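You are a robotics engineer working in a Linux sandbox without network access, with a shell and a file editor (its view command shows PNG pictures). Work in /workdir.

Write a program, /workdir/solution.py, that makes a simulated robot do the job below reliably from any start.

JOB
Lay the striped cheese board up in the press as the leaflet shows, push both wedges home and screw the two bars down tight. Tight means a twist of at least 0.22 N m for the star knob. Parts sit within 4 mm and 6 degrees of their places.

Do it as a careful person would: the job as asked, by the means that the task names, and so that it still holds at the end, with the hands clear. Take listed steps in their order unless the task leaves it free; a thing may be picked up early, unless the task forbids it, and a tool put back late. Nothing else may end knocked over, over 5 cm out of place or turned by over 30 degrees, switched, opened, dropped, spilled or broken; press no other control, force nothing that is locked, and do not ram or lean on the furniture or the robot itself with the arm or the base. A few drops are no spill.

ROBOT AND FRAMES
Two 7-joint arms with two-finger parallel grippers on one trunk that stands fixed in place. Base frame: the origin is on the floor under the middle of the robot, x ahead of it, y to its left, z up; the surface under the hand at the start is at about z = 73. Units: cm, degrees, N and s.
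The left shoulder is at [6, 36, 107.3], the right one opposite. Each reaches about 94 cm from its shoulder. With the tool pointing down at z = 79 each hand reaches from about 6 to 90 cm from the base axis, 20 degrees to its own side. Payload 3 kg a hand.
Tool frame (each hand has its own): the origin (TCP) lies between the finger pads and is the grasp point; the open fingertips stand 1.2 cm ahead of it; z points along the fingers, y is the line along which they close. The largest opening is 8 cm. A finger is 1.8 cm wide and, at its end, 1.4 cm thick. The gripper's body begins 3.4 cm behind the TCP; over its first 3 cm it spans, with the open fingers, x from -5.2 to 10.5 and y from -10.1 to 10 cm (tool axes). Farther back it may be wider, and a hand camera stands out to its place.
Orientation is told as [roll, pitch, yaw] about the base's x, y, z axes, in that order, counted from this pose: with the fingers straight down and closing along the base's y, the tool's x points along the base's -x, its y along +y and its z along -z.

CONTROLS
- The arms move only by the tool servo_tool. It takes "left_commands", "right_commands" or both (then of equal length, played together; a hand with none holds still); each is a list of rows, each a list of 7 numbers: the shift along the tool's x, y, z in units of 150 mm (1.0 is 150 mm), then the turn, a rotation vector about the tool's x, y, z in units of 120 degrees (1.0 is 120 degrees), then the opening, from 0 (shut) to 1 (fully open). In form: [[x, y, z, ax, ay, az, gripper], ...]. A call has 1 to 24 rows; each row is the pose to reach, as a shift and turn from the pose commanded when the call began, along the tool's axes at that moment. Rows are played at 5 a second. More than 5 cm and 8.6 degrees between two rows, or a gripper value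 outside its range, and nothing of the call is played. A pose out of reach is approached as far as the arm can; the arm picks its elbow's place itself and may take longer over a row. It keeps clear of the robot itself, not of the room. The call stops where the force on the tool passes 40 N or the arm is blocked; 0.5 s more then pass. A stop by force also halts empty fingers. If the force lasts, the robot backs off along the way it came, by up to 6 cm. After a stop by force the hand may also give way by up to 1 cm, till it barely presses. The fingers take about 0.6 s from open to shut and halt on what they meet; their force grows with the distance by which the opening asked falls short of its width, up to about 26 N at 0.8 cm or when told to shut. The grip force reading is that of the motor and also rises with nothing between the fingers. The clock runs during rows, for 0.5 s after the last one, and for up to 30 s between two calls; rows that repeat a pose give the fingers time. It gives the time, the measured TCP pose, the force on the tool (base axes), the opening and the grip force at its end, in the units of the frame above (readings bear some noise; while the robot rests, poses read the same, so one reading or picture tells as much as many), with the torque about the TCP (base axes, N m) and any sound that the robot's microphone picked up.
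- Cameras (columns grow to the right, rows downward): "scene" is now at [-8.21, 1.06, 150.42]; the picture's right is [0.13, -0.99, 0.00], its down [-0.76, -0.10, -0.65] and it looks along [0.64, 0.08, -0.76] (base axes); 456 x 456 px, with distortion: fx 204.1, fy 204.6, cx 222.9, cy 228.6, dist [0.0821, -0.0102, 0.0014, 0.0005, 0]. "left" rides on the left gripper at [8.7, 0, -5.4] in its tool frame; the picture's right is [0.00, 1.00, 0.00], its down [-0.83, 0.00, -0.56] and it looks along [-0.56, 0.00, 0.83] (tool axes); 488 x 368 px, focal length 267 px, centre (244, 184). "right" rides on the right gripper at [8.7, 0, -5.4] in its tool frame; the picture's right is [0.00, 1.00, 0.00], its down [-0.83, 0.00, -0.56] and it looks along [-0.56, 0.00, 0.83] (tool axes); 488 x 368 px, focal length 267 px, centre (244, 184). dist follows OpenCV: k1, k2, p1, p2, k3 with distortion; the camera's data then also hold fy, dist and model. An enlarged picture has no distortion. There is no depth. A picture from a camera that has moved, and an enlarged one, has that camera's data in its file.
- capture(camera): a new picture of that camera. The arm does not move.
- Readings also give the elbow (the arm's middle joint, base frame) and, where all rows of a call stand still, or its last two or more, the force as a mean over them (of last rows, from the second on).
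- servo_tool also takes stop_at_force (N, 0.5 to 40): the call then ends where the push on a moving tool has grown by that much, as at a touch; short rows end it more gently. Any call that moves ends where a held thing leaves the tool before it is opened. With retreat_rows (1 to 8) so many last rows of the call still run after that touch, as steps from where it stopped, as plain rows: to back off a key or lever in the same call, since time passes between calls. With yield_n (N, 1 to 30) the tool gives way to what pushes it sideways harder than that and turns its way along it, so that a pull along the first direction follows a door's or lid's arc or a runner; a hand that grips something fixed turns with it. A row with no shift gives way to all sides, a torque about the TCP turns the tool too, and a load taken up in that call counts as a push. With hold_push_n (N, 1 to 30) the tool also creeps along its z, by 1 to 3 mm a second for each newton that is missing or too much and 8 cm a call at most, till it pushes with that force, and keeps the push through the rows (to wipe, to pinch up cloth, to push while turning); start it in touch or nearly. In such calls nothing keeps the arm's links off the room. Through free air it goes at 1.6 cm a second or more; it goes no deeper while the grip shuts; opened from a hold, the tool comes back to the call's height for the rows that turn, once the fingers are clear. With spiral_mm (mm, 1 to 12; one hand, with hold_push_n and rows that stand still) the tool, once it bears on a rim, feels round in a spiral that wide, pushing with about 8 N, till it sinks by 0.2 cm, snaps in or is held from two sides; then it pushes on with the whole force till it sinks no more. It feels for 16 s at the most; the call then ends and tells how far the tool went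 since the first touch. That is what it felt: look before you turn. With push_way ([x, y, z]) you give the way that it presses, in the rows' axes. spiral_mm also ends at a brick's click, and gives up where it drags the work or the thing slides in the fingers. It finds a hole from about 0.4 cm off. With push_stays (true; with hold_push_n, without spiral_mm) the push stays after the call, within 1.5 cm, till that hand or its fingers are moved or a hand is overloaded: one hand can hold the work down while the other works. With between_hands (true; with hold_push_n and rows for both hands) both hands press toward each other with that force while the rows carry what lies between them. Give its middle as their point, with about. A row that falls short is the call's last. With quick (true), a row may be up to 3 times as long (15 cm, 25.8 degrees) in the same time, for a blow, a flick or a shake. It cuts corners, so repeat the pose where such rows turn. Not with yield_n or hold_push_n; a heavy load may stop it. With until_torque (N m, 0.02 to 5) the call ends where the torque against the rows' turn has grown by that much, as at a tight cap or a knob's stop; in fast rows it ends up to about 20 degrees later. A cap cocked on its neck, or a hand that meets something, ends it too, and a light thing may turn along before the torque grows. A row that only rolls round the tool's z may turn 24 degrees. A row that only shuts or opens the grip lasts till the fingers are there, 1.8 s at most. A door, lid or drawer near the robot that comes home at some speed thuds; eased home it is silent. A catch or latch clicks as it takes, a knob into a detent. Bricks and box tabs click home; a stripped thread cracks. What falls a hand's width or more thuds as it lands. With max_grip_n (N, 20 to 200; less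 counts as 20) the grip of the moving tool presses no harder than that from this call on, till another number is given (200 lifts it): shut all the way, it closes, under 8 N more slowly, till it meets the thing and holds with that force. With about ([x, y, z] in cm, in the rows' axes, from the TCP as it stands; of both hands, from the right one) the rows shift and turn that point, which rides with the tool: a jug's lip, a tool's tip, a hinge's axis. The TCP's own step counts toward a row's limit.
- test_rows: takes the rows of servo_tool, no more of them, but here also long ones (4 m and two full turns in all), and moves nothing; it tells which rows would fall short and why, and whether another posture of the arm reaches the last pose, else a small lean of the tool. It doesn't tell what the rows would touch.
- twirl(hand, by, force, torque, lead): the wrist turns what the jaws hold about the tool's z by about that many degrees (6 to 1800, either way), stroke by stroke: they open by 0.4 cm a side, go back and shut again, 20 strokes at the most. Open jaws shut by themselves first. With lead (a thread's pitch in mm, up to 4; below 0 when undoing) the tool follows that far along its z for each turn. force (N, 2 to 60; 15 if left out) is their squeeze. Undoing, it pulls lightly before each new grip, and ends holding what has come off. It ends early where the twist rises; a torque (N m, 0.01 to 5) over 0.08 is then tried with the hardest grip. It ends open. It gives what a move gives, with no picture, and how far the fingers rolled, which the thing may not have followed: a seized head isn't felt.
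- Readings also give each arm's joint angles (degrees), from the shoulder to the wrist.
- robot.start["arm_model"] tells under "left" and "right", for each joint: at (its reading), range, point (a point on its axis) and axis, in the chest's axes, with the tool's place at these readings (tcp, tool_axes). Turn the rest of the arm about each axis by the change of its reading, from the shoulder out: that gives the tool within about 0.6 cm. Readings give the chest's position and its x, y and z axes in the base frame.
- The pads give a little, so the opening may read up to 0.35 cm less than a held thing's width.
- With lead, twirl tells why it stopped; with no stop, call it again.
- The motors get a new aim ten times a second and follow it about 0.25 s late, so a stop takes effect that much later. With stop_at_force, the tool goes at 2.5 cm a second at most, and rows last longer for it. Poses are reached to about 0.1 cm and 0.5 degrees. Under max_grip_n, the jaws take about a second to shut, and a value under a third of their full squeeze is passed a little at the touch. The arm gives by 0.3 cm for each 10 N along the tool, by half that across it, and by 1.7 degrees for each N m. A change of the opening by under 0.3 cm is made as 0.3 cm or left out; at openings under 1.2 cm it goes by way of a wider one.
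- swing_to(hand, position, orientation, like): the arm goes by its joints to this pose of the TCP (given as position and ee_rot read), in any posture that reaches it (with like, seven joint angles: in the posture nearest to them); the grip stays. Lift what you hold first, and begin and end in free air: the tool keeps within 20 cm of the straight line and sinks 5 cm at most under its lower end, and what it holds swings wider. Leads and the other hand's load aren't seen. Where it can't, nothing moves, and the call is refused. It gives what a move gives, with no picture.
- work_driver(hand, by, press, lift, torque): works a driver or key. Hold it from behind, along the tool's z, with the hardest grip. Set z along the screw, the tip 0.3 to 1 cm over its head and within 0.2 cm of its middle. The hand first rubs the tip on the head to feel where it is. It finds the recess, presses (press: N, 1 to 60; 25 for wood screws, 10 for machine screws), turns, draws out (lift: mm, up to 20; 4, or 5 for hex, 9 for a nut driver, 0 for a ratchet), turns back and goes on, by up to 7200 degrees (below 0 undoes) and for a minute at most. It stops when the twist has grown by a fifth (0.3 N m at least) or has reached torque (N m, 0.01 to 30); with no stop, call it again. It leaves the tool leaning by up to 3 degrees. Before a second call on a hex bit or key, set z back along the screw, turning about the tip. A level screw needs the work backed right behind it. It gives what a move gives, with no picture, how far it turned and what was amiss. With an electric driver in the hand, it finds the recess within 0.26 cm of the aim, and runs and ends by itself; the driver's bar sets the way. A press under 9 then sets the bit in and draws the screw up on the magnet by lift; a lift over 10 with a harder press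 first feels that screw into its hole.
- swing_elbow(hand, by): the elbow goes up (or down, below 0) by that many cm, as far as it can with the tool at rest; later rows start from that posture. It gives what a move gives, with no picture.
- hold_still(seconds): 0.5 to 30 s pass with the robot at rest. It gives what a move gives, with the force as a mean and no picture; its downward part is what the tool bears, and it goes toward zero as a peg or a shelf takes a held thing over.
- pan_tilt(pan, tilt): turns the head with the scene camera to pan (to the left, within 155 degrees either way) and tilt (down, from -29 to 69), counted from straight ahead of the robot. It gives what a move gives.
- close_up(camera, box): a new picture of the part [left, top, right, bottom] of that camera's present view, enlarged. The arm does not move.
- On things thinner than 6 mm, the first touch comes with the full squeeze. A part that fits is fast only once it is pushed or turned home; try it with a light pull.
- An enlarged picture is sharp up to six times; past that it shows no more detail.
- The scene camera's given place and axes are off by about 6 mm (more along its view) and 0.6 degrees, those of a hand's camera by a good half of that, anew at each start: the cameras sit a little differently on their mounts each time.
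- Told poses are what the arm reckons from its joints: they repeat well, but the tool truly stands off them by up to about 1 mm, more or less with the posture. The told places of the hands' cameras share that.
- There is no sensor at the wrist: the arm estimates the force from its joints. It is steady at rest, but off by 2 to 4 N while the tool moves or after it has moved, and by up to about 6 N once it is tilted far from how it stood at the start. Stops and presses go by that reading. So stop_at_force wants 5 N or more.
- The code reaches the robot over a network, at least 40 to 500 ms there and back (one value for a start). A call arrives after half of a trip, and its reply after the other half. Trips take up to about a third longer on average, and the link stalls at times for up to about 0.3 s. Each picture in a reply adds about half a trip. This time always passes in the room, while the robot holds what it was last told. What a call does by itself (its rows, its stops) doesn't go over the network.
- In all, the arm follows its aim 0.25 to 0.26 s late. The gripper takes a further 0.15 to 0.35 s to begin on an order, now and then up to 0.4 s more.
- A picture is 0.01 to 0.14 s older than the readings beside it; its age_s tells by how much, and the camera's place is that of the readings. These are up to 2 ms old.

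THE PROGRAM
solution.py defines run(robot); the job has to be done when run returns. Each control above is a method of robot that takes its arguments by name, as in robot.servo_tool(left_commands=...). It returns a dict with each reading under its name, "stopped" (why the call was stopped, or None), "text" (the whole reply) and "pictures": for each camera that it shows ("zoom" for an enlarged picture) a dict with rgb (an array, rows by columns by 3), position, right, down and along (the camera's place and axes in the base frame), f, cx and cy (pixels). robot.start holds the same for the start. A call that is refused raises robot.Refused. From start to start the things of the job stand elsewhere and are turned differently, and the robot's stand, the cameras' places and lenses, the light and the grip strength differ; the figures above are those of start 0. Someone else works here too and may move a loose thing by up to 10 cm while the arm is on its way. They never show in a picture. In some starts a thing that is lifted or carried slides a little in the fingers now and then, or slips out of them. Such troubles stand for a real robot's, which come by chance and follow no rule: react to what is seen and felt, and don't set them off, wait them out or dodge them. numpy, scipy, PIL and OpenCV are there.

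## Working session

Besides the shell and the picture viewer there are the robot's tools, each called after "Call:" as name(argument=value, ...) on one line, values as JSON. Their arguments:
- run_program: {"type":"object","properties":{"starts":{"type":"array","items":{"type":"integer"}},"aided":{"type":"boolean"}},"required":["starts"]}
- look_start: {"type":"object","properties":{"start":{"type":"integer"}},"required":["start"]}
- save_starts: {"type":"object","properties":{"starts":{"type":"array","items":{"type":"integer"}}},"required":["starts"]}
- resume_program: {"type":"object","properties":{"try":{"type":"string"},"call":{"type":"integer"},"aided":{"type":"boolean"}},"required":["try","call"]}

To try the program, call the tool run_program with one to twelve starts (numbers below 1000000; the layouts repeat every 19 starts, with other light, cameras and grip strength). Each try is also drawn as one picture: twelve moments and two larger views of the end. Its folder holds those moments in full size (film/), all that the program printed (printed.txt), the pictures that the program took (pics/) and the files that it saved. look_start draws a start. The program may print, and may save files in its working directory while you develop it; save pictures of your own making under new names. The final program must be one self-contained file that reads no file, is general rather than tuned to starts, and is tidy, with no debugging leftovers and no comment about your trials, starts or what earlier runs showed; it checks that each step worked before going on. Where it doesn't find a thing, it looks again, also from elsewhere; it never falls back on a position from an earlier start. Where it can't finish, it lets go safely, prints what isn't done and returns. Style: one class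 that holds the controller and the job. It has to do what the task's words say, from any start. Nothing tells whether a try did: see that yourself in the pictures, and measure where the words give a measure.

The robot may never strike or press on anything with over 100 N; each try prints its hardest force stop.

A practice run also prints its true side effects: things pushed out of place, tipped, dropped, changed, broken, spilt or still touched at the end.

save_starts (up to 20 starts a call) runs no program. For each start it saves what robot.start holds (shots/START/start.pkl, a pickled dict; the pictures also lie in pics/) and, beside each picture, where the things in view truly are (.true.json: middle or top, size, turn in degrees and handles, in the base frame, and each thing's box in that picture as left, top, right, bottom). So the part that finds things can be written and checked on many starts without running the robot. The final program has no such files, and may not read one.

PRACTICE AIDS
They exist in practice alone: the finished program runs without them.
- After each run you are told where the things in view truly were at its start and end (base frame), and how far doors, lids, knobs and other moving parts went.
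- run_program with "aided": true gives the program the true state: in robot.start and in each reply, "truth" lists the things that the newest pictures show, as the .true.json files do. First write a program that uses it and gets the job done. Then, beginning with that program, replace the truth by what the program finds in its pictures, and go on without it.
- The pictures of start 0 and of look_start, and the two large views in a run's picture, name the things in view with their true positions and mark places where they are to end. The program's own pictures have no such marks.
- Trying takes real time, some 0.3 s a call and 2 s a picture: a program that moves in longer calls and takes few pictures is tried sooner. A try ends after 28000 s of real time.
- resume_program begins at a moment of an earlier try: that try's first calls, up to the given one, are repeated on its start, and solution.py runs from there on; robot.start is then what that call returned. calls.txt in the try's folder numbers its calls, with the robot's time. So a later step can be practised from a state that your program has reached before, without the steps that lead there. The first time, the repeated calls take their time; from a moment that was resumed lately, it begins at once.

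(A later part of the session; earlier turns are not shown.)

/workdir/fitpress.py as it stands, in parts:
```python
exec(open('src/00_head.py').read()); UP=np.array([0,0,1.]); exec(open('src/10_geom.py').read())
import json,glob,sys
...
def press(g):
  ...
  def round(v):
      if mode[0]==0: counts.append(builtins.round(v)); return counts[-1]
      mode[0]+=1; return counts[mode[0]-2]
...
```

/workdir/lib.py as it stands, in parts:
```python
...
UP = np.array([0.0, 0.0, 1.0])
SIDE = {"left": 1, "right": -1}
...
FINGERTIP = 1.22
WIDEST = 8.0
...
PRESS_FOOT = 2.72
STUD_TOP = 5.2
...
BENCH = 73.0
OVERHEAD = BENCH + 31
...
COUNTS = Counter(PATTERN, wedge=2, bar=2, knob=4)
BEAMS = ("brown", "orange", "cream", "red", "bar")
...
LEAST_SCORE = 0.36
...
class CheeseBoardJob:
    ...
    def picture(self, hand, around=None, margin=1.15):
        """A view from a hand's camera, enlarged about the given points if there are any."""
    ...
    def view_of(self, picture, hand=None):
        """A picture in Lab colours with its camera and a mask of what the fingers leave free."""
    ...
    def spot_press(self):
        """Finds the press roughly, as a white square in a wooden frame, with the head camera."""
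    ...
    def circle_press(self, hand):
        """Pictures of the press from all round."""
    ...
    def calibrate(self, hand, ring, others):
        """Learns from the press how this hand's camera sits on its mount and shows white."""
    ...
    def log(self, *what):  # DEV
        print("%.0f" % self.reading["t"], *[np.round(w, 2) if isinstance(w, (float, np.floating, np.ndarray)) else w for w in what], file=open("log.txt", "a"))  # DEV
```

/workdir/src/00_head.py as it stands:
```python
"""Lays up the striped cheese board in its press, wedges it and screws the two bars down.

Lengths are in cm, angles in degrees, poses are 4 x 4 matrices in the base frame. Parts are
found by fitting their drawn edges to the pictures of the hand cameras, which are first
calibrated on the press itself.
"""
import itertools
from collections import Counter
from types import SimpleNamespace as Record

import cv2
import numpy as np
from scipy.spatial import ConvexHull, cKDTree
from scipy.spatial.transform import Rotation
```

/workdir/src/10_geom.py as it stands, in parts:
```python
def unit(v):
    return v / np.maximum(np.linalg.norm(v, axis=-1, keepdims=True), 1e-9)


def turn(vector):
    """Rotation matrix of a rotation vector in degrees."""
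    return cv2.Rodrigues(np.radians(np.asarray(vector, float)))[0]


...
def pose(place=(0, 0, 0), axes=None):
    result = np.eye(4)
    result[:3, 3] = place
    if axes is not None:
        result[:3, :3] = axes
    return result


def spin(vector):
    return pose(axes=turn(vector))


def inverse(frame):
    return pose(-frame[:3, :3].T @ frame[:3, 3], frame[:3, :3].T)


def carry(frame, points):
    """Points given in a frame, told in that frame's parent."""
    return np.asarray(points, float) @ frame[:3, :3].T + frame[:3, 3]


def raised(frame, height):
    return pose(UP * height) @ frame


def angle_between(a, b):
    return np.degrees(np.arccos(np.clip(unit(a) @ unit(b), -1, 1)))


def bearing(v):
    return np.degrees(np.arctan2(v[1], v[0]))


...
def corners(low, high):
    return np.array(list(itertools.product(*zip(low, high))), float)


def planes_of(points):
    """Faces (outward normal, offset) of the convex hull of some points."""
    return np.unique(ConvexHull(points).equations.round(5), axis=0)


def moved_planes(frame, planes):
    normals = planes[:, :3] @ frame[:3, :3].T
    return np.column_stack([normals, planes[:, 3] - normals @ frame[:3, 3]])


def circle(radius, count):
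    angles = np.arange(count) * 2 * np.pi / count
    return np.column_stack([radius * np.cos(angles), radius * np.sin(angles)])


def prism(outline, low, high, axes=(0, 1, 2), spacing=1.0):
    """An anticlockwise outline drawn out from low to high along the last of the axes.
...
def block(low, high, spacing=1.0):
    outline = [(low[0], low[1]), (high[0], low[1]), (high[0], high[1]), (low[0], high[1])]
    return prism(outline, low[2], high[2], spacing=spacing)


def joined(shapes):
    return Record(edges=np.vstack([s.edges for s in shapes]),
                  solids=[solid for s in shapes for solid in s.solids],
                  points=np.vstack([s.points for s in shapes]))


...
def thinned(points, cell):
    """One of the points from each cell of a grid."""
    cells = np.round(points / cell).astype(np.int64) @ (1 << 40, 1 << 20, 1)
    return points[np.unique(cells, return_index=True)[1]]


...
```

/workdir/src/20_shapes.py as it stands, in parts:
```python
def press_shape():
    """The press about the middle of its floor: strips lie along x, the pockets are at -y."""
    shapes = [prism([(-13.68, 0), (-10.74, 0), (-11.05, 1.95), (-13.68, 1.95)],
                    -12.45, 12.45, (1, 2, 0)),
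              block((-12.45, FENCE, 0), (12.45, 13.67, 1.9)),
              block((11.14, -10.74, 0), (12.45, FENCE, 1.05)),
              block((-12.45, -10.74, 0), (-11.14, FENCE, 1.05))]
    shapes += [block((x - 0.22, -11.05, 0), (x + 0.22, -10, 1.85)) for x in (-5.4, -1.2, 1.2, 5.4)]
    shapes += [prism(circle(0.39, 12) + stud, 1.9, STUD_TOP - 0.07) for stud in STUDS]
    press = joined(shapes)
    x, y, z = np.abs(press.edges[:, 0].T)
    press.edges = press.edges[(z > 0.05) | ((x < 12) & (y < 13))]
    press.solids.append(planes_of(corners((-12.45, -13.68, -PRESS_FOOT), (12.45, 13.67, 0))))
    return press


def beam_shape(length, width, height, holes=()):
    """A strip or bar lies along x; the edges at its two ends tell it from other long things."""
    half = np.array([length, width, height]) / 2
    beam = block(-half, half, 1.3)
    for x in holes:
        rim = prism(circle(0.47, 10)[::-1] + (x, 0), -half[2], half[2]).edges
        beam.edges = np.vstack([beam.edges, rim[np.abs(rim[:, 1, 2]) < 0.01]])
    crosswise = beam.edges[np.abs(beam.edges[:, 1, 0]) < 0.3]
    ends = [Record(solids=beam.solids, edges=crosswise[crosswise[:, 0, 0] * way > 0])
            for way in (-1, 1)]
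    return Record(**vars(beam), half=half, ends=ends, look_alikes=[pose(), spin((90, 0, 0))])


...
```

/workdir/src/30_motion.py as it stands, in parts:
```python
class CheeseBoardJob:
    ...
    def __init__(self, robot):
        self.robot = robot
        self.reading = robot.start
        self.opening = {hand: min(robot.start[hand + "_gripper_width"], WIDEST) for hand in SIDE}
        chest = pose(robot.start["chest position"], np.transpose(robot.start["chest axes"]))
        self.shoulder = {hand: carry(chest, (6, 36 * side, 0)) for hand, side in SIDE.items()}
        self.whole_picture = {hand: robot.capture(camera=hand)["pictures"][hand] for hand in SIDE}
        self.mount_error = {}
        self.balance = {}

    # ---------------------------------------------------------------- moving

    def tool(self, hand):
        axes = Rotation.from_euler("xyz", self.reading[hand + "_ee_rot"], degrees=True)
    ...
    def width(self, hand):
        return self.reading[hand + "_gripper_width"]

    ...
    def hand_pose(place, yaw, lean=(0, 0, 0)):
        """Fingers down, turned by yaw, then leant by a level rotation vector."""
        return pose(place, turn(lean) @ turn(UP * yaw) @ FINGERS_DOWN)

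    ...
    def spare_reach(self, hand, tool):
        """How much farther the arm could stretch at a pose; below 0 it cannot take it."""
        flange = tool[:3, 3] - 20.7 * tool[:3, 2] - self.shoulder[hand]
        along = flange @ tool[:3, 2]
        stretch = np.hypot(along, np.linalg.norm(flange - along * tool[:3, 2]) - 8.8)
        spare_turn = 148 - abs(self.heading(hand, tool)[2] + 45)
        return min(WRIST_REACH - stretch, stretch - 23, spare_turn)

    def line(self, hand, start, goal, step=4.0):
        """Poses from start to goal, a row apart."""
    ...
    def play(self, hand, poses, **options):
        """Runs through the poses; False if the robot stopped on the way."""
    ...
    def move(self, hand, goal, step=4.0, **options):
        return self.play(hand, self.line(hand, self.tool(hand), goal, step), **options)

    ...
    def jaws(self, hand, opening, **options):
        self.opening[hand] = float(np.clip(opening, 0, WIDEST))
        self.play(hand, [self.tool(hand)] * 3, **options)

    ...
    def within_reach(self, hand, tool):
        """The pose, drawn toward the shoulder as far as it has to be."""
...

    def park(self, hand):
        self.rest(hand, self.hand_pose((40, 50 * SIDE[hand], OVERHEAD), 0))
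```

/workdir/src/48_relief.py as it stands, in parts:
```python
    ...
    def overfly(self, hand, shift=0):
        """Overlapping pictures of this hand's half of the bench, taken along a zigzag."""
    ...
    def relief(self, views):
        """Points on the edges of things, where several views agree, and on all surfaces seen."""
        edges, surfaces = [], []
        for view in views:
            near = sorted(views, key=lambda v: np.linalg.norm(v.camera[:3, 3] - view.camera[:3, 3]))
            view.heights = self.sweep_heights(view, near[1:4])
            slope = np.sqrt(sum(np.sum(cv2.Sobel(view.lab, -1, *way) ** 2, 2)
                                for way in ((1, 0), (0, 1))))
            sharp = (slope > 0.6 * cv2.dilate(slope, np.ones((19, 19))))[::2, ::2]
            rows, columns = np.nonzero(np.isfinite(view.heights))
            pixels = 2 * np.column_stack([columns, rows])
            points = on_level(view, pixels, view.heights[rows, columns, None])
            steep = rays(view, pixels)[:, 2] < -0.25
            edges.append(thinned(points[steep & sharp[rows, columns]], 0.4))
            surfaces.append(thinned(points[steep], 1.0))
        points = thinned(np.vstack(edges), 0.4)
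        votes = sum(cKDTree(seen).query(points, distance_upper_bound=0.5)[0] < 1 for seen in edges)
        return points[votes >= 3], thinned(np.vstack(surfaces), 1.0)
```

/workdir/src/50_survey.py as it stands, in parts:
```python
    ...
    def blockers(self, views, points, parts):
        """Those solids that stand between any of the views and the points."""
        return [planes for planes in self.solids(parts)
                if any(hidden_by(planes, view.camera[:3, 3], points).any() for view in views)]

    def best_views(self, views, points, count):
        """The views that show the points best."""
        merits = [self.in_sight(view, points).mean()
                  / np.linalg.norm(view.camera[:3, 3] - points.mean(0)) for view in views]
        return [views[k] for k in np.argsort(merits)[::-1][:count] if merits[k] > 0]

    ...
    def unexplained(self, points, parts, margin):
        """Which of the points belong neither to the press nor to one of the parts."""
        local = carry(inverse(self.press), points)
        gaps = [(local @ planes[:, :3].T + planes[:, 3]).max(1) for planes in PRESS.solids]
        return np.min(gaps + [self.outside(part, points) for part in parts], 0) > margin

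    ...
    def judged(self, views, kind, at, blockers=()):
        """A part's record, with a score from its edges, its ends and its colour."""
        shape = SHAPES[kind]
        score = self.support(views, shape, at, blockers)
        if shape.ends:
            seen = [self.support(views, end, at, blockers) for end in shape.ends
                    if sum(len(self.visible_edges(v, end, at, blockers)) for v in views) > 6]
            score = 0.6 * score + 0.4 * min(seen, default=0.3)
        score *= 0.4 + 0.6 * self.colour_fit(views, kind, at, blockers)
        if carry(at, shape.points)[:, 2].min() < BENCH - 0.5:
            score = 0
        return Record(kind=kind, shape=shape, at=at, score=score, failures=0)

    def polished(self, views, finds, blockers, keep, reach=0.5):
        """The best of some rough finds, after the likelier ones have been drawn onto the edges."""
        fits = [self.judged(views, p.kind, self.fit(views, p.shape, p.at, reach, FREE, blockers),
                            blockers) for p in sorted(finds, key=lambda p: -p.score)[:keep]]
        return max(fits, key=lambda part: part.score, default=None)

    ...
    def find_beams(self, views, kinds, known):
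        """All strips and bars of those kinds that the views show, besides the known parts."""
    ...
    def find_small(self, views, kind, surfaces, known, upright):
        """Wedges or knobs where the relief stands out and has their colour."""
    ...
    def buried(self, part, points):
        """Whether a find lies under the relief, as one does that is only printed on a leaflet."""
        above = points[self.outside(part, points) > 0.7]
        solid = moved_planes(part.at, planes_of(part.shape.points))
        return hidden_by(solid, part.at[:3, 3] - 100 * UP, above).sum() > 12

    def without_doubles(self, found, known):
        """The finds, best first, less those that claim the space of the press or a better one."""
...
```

View /workdir/m.png

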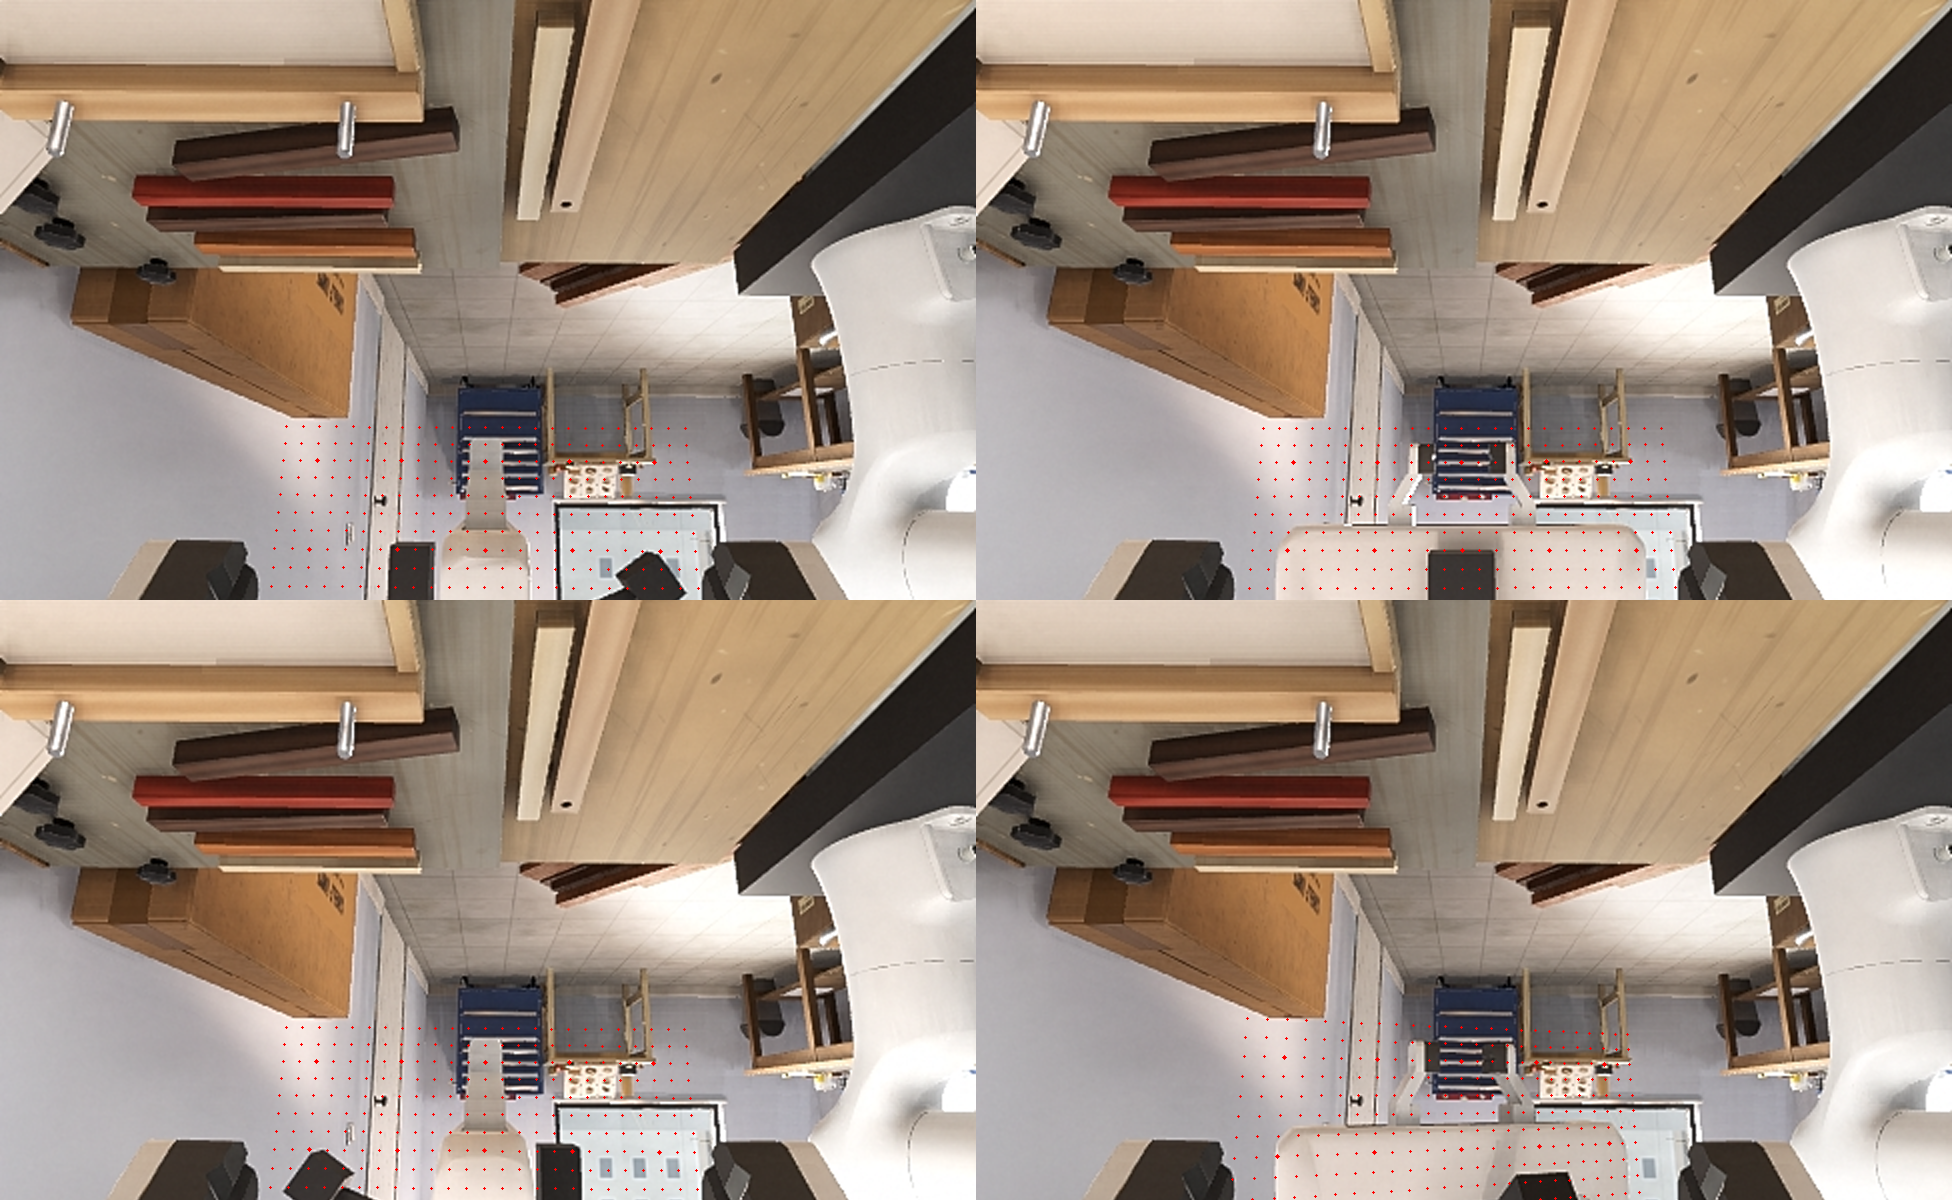

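```bash
cd /workdir
cat >> src/10_geom.py <<'EOF'


def room_below(planes, points, margins):
    """How far a convex solid, widened sideways by the margins, can sink onto the points."""
    slope = np.where(np.abs(planes[:, 2]) < 1e-6, 1e-6, planes[:, 2])
    widening = margins[:, None] * np.linalg.norm(planes[:, :2], axis=1)
    crossing = (widening - points @ planes[:, :3].T - planes[:, 3]) / slope
    enter, leave = crossing[:, slope < 0].max(1), crossing[:, slope > 0].min(1)
    return enter[enter < leave].min(initial=np.inf)


def levelled(at, within):
    """A pose with its most upright axis made plumb, if it is within so many degrees of that."""
    axis = at[:3, np.abs(at[2, :3]).argmax()]
    axis = axis * np.sign(axis[2])
    tilt = angle_between(axis, UP)
    return pose(at[:3, 3], turn(unit(np.cross(axis, UP)) * tilt * (tilt < within)) @ at[:3, :3])
EOF
python3 - <<'EOF'
s=open('src/20_shapes.py').read()
i=s.index('def beam_shape')
s=s[:i].replace("    press = joined(shapes)\n","    press = joined(shapes)\n    floor = [(x, y, 0) for x in range(-10, 11) for y in range(-10, 11)]\n    press.skin = np.vstack([press.edges[:, 0], press.points, floor])\n")+'''def part_shape(body, half, look_alikes, twins, stances, offset, depth, ends=()):
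    """A loose part.

    In its look-alike poses it is hard to tell from itself, in its twin poses it serves as well.
    A stance is a frame in which it can be taken from above, across y. The offset and depth
    tell how far from its middle and how far below its top the fingertips should take it.
    """
    edges = body.edges[:, 0]
    skin = thinned(np.vstack([body.points, edges, edges * (1, 0, 1), edges * (1, 1, 0)]), 0.5)
    return Record(**vars(body), skin=skin, hull=planes_of(corners(-np.array(half), half)),
                  half=np.array(half), look_alikes=look_alikes, twins=twins, stances=stances,
                  offset=offset, depth=depth, ends=ends)


def beam_shape(size, offset, holes=()):
    """A strip or bar lies along x; the edges at its two ends tell it from other long things."""
    half = np.array(size) / 2
    beam = block(-half, half, 1.3)
    for x in holes:
        rim = prism(circle(0.47, 10)[::-1] + (x, 0), -half[2], half[2]).edges
        beam.edges = np.vstack([beam.edges, rim[np.abs(rim[:, 1, 2]) < 0.01]])
    crosswise = beam.edges[np.abs(beam.edges[:, 1, 0]) < 0.3]
    ends = [Record(solids=beam.solids, edges=crosswise[crosswise[:, 0, 0] * way > 0])
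            for way in (-1, 1)]
    stances = [frame for frame in QUARTER_TURNS if frame[0, 0]]
    twins = [frame for frame in stances if frame[1, 1] or half[1] == half[2]]
    return part_shape(beam, half, [pose(), spin((90, 0, 0))], twins, stances, offset, 1.7, ends)


def wedge_shape():
    """The wedge stands on its thin end; its sloped face looks along +x."""
    side = [(-1.55, -2.07), (0.92, -2.07), (1.55, 2.3), (-1.55, 2.3)]
    wedge = prism(side, -1.8, 1.8, (0, 2, 1), spacing=0.55)
    wedge.points = np.vstack([wedge.points, corners((-1.33, -1.58, -2.3), (0.7, 1.58, -2.3))])
    core = pose((-0.17, 0, 0), turn((0, 4.1, 0)))
    look_alikes = [core @ frame @ inverse(core) for frame in QUARTER_TURNS if frame[2, 2]]
    return part_shape(wedge, (1.55, 1.8, 2.3), look_alikes, [pose()], QUARTER_TURNS, 0, 1.9)


def knob_shape():
    """The knob stands on its hub, with a lobe along x."""
    star = circle(1, 36) * (1.75 + 0.13 * np.cos(np.arange(36) * np.pi / 3))[:, None]
    head = prism(star, 0.0, 1.03, spacing=2)
    head.solids = prism(circle(1.6, 12), 0.0, 1.03).solids
    head.edges = head.edges[np.abs(head.edges[:, 1, 2]) < 0.01]
    knob = joined([head, prism(circle(0.9, 12), -1.15, 0.0)])
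    twins = [spin(UP * yaw) for yaw in range(0, 360, 60)]
    stances = [twin @ spin((0, pitch, 0)) for twin in twins for pitch in range(0, 360, 90)]
    look_alikes = [pose(), pose(UP, turn((180, 0, 0)))]
    return part_shape(knob, (1.85, 1.75, 1.15), look_alikes, twins, stances, 0, 1.5)


def hand_pieces(opening):
    """Corners, in the tool's frame, of the convex pieces of a hand: four of fingers, then more."""
    def slabs(*layers):
        return np.vstack([corners((-x, low, z), (x, high, z)) for x, low, high, z in layers])

    pad = opening / 2
    finger = [slabs((0.9, pad, pad + 1.4, FINGERTIP), (0.9, pad, pad + 1.4, -0.6)),
              slabs((1, pad + 0.6, pad + 1.4, -0.6), (1.1, pad + 0.6, pad + 2.55, -2.6),
                    (1.1, pad + 0.6, pad + 2.55, -3.4))]
    return finger + [piece * (1, -1, 1) for piece in finger] + [
        slabs((1.6, -9.2, 9.2, -3.4), (2.2, -10.2, 10.2, -4.6), (3, -10.4, 10.4, -10.5)),
        corners((-5.4, -2, -8.5), (-2, 2, -4.3)),
        np.array([(x, y, z) for y in (-2.2, 2.2) for x, z in (
            (3, -9), (7.4, -6), (9.7, -4.7), (11.4, -7.2), (11.4, -9), (3, -13))]),
        prism(circle(4.9, 8), -17, -10.5).points, prism(circle(8, 8), -31, -17).points]


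@functools.lru_cache(None)
def hand_shape(opening):
    pieces = hand_pieces(opening)
    return Record(solids=[planes_of(piece) for piece in pieces],
                  fingers=np.vstack(pieces[:4]), body=np.vstack(pieces[4:7]))


QUARTER_TURNS = [pose(axes=axes) for axes in Rotation.create_group("O").as_matrix().round()]
PRESS = press_shape()
WIDE, NARROW = beam_shape((22, 2.2, 2.2), 4.5), beam_shape((22, 1.4, 2.2), 4.5)
BAR = beam_shape((27.2, 2.6, 2.4), 6.2, holes=(-12.27, 12.27))
WEDGE, KNOB = wedge_shape(), knob_shape()
SHAPES = {"brown": WIDE, "orange": WIDE, "cream": NARROW, "red": NARROW,
          "bar": BAR, "wedge": WEDGE, "knob": KNOB}
'''
open('src/20_shapes.py','w').write(s)
s=open('src/00_head.py').read().replace('import itertools','import functools\nimport itertools'); open('src/00_head.py','w').write(s)
s=open('src/30_motion.py').read()
s=s.replace('''        self.balance = {}
''','''        self.balance = {}
        self.press = self.ground = self.ground_tree = self.clutter = None
        self.loose, self.seated = [], []
        self.held = None
''')
s=s[:s.index('\n    def park')]
open('src/30_motion.py','w').write(s)
s=open('src/50_survey.py').read()
s=s.replace("solid = moved_planes(part.at, planes_of(part.shape.points))","solid = moved_planes(part.at, part.shape.hull)")
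s=s.replace('''        if carry(at, shape.points)[:, 2].min() < BENCH - 0.5:
            score = 0
''','''        on_press = np.abs(carry(inverse(self.press), at[:3, 3])[:2]).max() < 14 + shape.half[0] / 2
        foot = carry(at, shape.points)[:, 2].min()
        if not BENCH - 0.6 < foot < self.press[2, 3] + (STUD_TOP + 1 if on_press else 0.5):
            score = 0
''').replace(", failures=0)",")")
open('src/50_survey.py','w').write(s)
EOF
cat > src/55_stock.py <<'EOF'

    # ---------------------------------------------------------------- keeping track of the bench

    def get_to_know_bench(self):
        """Calibrates both cameras and finds the parts, the bare ground and what is in the way."""
        for hand in SIDE:
            self.rest(hand, self.parking(hand))
        self.press, views = self.spot_press(), []
        for hand in SIDE:
            ring, others = self.circle_press(hand), self.overfly(hand)
            self.calibrate(hand, ring, others)
            views += [self.view_of(view.picture, hand) for view in others]
            self.rest(hand, self.parking(hand))
        edges, surfaces = self.relief(views)
        self.take_stock(views, edges, surfaces)
        self.map_ground(surfaces)
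        self.map_clutter(edges, surfaces)

    def missing(self):
        return COUNTS - Counter(part.kind for part in self.loose + self.seated)

    def take_stock(self, views, edges, surfaces):
        """Adds to the loose parts the best finds of each kind of which some are missing."""
        def accept(finds, least):
            rest = edges[self.unexplained(edges, self.loose + self.seated + finds, 0.8)]
            for part in finds:
                if self.missing()[part.kind] and part.score > least and not self.buried(part, rest):
                    self.loose.append(part)
                    self.log("found", part.kind, part.at[:3, 3], round(bearing(part.at[:3, 0])), round(angle_between(part.at[:3, 2], UP)), part.score)  # DEV

        kinds = [kind for kind in BEAMS if self.missing()[kind]]
        if kinds:
            accept(self.find_beams(views, kinds, self.loose + self.seated), LEAST_SCORE)
        for kind in ("knob", "wedge"):
            finds = []
            for upright, least in ((True, 0.56), (False, LEAST_SCORE)):
                if self.missing()[kind]:
                    known = self.loose + self.seated
                    finds += self.find_small(views, kind, surfaces, known, upright)
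                    accept(self.without_doubles(finds, known), least)

    def map_ground(self, surfaces):
        mat = self.press[2, 3] - PRESS_FOOT
        bare = (np.abs(surfaces[:, 2] - (BENCH + mat) / 2) < 1.4) & self.unexplained(
            surfaces, self.loose, 1.5)
        feet = []
        for part in self.loose:
            skin = carry(part.at, part.shape.skin)
            feet.append(skin[skin[:, 2] < min(skin[:, 2].min() + 0.4, mat + 0.5)])
        self.ground = np.vstack([surfaces[bare]] + feet)
        self.ground_tree = cKDTree(self.ground[:, :2])

    def map_clutter(self, edges, surfaces):
        """Keeps what else stands on the bench; behind tall things all unseen room counts too."""
        mat = self.press[2, 3] - PRESS_FOOT
        edges = edges[(edges[:, 2] > mat + 0.8) & self.unexplained(edges, self.loose, 1.1)]
        plain = surfaces[(surfaces[:, 2] > mat + 3) & self.unexplained(surfaces, self.loose, 3.5)]
        if len(edges):
            plain = plain[cKDTree(edges).query(plain)[0] > 2.5]
        points = np.vstack([edges, plain])
        points = points[cKDTree(points).query_ball_point(points, 1.6, return_length=True) > 5]
        tall = thinned(points[points[:, 2] > mat + 4.5], 1.5)
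        behind = np.vstack([tall + (step, 0, 0) for step in np.arange(1.5, 16, 1.5)])
        points = np.vstack([points, behind[~self.ground_at(behind)[1]]])
        self.clutter = thinned(points[np.argsort(-points[:, 2])], (0.7, 0.7, 1000))

    def ground_at(self, points):
        """The height of the bare bench or mat under each point, and whether it was seen there."""
        distances, nearest = self.ground_tree.query(points[:, :2], 7)
        return np.median(self.ground[nearest, 2], 1), distances[:, 2] < 2.5

    def search_again(self, kind, near):
        """Surveys the bench anew, from other places each time, till no such part is missing."""
        hands = sorted(SIDE, key=lambda hand: np.linalg.norm(self.shoulder[hand] - near))
        for shift, hand in itertools.product((0, 5), hands):
            self.log("searching", kind, hand, shift)  # DEV
            self.jaws(hand, WIDEST)
            self.travel(hand, self.parking(hand))
            views = self.overfly(hand, shift)
            self.loose = [part for part in self.loose if self.still_there(views, part)]
            self.take_stock(views, *self.relief(views))
            self.clutter = self.clutter[self.unexplained(self.clutter, self.loose, 1.1)]
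            doubtful = any(part.kind == kind and part.score < 0.5 for part in self.loose)
            if not self.missing()[kind] and not doubtful:
                return

    def still_there(self, views, part):
        """Whether a known part is where it was, as far as the views can tell."""
        points = carry(part.at, part.shape.points)
        views = self.best_views(views, points, 7)[::2]
        if not views or np.linalg.norm(views[0].camera[:2, 3] - part.at[:2, 3]) > 28:
            return part.score > 0.5
        others = [other for other in self.loose + self.seated if other is not part]
        return self.polished(views, [part], self.blockers(views, points, others), 1).score > 0.5
EOF
cat > src/60_room.py <<'EOF'

    # ---------------------------------------------------------------- keeping clear of things

    def obstacles(self, centre, radius, but=None):
        """Points of all things near a place, each with how wide a berth it needs."""
        parts = [part for part in self.loose + self.seated if part is not but]
        known = np.vstack([carry(self.press, PRESS.skin)]
                          + [carry(part.at, part.shape.skin) for part in parts])
        points = np.vstack([known, self.clutter])
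        berths = np.r_[np.full(len(known), 0.25), np.full(len(self.clutter), 0.9)]
        near = np.linalg.norm(points[:, :2] - centre[:2], axis=1) < radius
        return Record(points=points[near], berths=berths[near])

    def headroom(self, tool, opening, obstacles, care=1.0, load=None):
        """How far a hand, with the load that it may hold, could sink before it met something."""
        shape = hand_shape(round(opening, 1))
        solids = [(planes, 0.5 * (k >= 4)) for k, planes in enumerate(shape.solids)]
        if load:
            solids.append((moved_planes(load.grip, load.part.shape.hull), 0.3))
        body = carry(tool, shape.body)
        return min([np.min(body[:, 2] - self.ground_at(body)[0]) - 0.3] + [
            room_below(moved_planes(tool, planes), obstacles.points,
                       care * (obstacles.berths + extra)) for planes, extra in solids])

    def comfortable(self, hand, tool):
        """Whether an arm takes a pose with its wrist well bent, and inside the bench's far edge."""
        outward = (tool[:3, 3] - self.shoulder[hand]) * (1, 1, 0)
        pointing = 90 - angle_between(outward, tool[:3, 2])
        farthest = carry(tool, hand_shape(0).body)[:, 0].max()
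        return (self.spare_reach(hand, tool) > 0 and farthest < self.far_edge
                and pointing < max(np.linalg.norm(outward) - 35, 12))

    def parking(self, hand):
        return self.hand_pose((40, 50 * SIDE[hand], OVERHEAD), 0)

    def park(self, hand):
        if np.linalg.norm((self.parking(hand) - self.tool(hand))[:3, 3]) > 2:
            self.go_over(hand, self.parking(hand))

    def travel(self, hand, goal):
        """Sends the other hand out of the way, then goes to a pose in free air."""
        self.park(OTHER[hand])
        return self.go_over(hand, goal)

    def go_over(self, hand, goal):
        """Goes up, across at the lowest height that clears everything, and down to a pose."""
        start = self.tool(hand)
        ends = np.array([start[:3, 3], goal[:3, 3]])
        obstacles = self.obstacles(ends.mean(0), np.linalg.norm(ends[1] - ends[0]) / 2 + 28)
        load = self.held if self.held and self.held.hand == hand else None
        opening = max(self.width(hand), self.opening[hand])
        way = self.line(hand, start, goal, 2.5)
        height = max(at[2, 3] + 2 - self.headroom(at, opening, obstacles, 2, load)
                     for at in [start] + way)
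        stops = [start] + [raised(at, max(height - at[2, 3], 0)) for at in (start, goal)] + [goal]
        poses = [at for a, b, step in zip(stops, stops[1:], (2.5, 4.0, 2.0))
                 for at in self.line(hand, a, b, step)]
        arrived = self.play(hand, poses + [goal], **({} if load else {}))
        if not arrived: self.log("STOPPED on the way", hand, self.reading["stopped"], self.tool(hand)[:3, 3], self.width(hand))  # DEV
        return arrived

    def look_from(self, hand, tool, points):
        """An enlarged view of some points, from as near to a pose as the hand can safely get."""
        tool = self.within_reach(hand, tool)
        room = self.headroom(tool, WIDEST, self.obstacles(tool[:3, 3], 20), 2)
        self.opening[hand] = WIDEST
        self.travel(hand, raised(tool, max(2.1 - room, 0)))
        return self.picture(hand, points)

    def touch(self, hand, goal, force=6, step=0.3):
        """Moves gently toward a pose; True if the hand met something on the way."""
        return not self.move(hand, goal, step, stop_at_force=force)

    def let_go(self, hand, by=1.0):
        """Opens a little and draws the fingers out along themselves, then upward."""
        self.jaws(hand, self.width(hand) + by)
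        self.held = None
        self.move(hand, raised(self.tool(hand) @ pose((0, 0, -2)), 2.5), 1.0)
EOF
python3 - <<'EOF'
s=open('/workdir/src/60_room.py').read().replace(", **({} if load else {}))",")"); open('/workdir/src/60_room.py','w').write(s)
s=open('/workdir/src/55_stock.py').read().replace("cKDTree(self.ground[:, :2])\n","cKDTree(self.ground[:, :2])\n        self.far_edge = np.percentile(self.ground[:, 0], 99) - 2\n"); open('/workdir/src/55_stock.py','w').write(s)
s=open('/workdir/src/30_motion.py').read().replace("self.ground_tree = self.clutter","self.ground_tree = self.far_edge = self.clutter"); open('/workdir/src/30_motion.py','w').write(s)
s=open('/workdir/src/48_relief.py').read()
s=s[:s.index("        points = thinned(np.vstack(edges), 0.4)")]+"        return agreed(edges, 0.4, 3), agreed(surfaces, 0.9, 2)\n"
s=s.replace("thinned(points[steep], 1.0)","thinned(points[steep], 0.9)")
open('/workdir/src/48_relief.py','w').write(s)
EOF
cat >> src/10_geom.py <<'EOF'


def agreed(clouds, cell, votes):
    """The points, one to a cell, that so many of the clouds have in common."""
    points = thinned(np.vstack(clouds), cell)
    near = [np.isfinite(cKDTree(cloud).query(points, distance_upper_bound=0.3 + cell / 2)[0])
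            for cloud in clouds]
    return points[np.sum(near, 0) >= votes]
EOF
echo 'OTHER = {"left": "right", "right": "left"}' >> src/00_head.py
```

```text
(no output)
```

```bash
cd /workdir && ls && wc -l src/* && cat build.sh
```

```text
base.py
build.sh
dump.py
e1.py
e2.py
e3.py
e4.py
e5.py
e6.py
fitpress.py
lib.py
m.png
mont.py
off.py
old_50_survey.txt
par.sh
pics
runs
shots
solution.py
src
start0
t1.py
t2.py
t3.py
t4.py
t5.py
t6.py
t7.py
t8.py
t9.py
tri.py
   17 src/00_head.py
   38 src/05_const.py
  175 src/10_geom.py
  102 src/20_shapes.py
  104 src/30_motion.py
  157 src/40_see.py
   96 src/45_press.py
   56 src/48_relief.py
  191 src/50_survey.py
   95 src/55_stock.py
   78 src/60_room.py
    3 src/89_dev.py
 1112 total
#!/bin/bash
# build.sh [experiment.py]
cd /workdir; cat src/[0-9]*.py $1 > solution.py; python3 -c "import ast;ast.parse(open('solution.py').read())"
```

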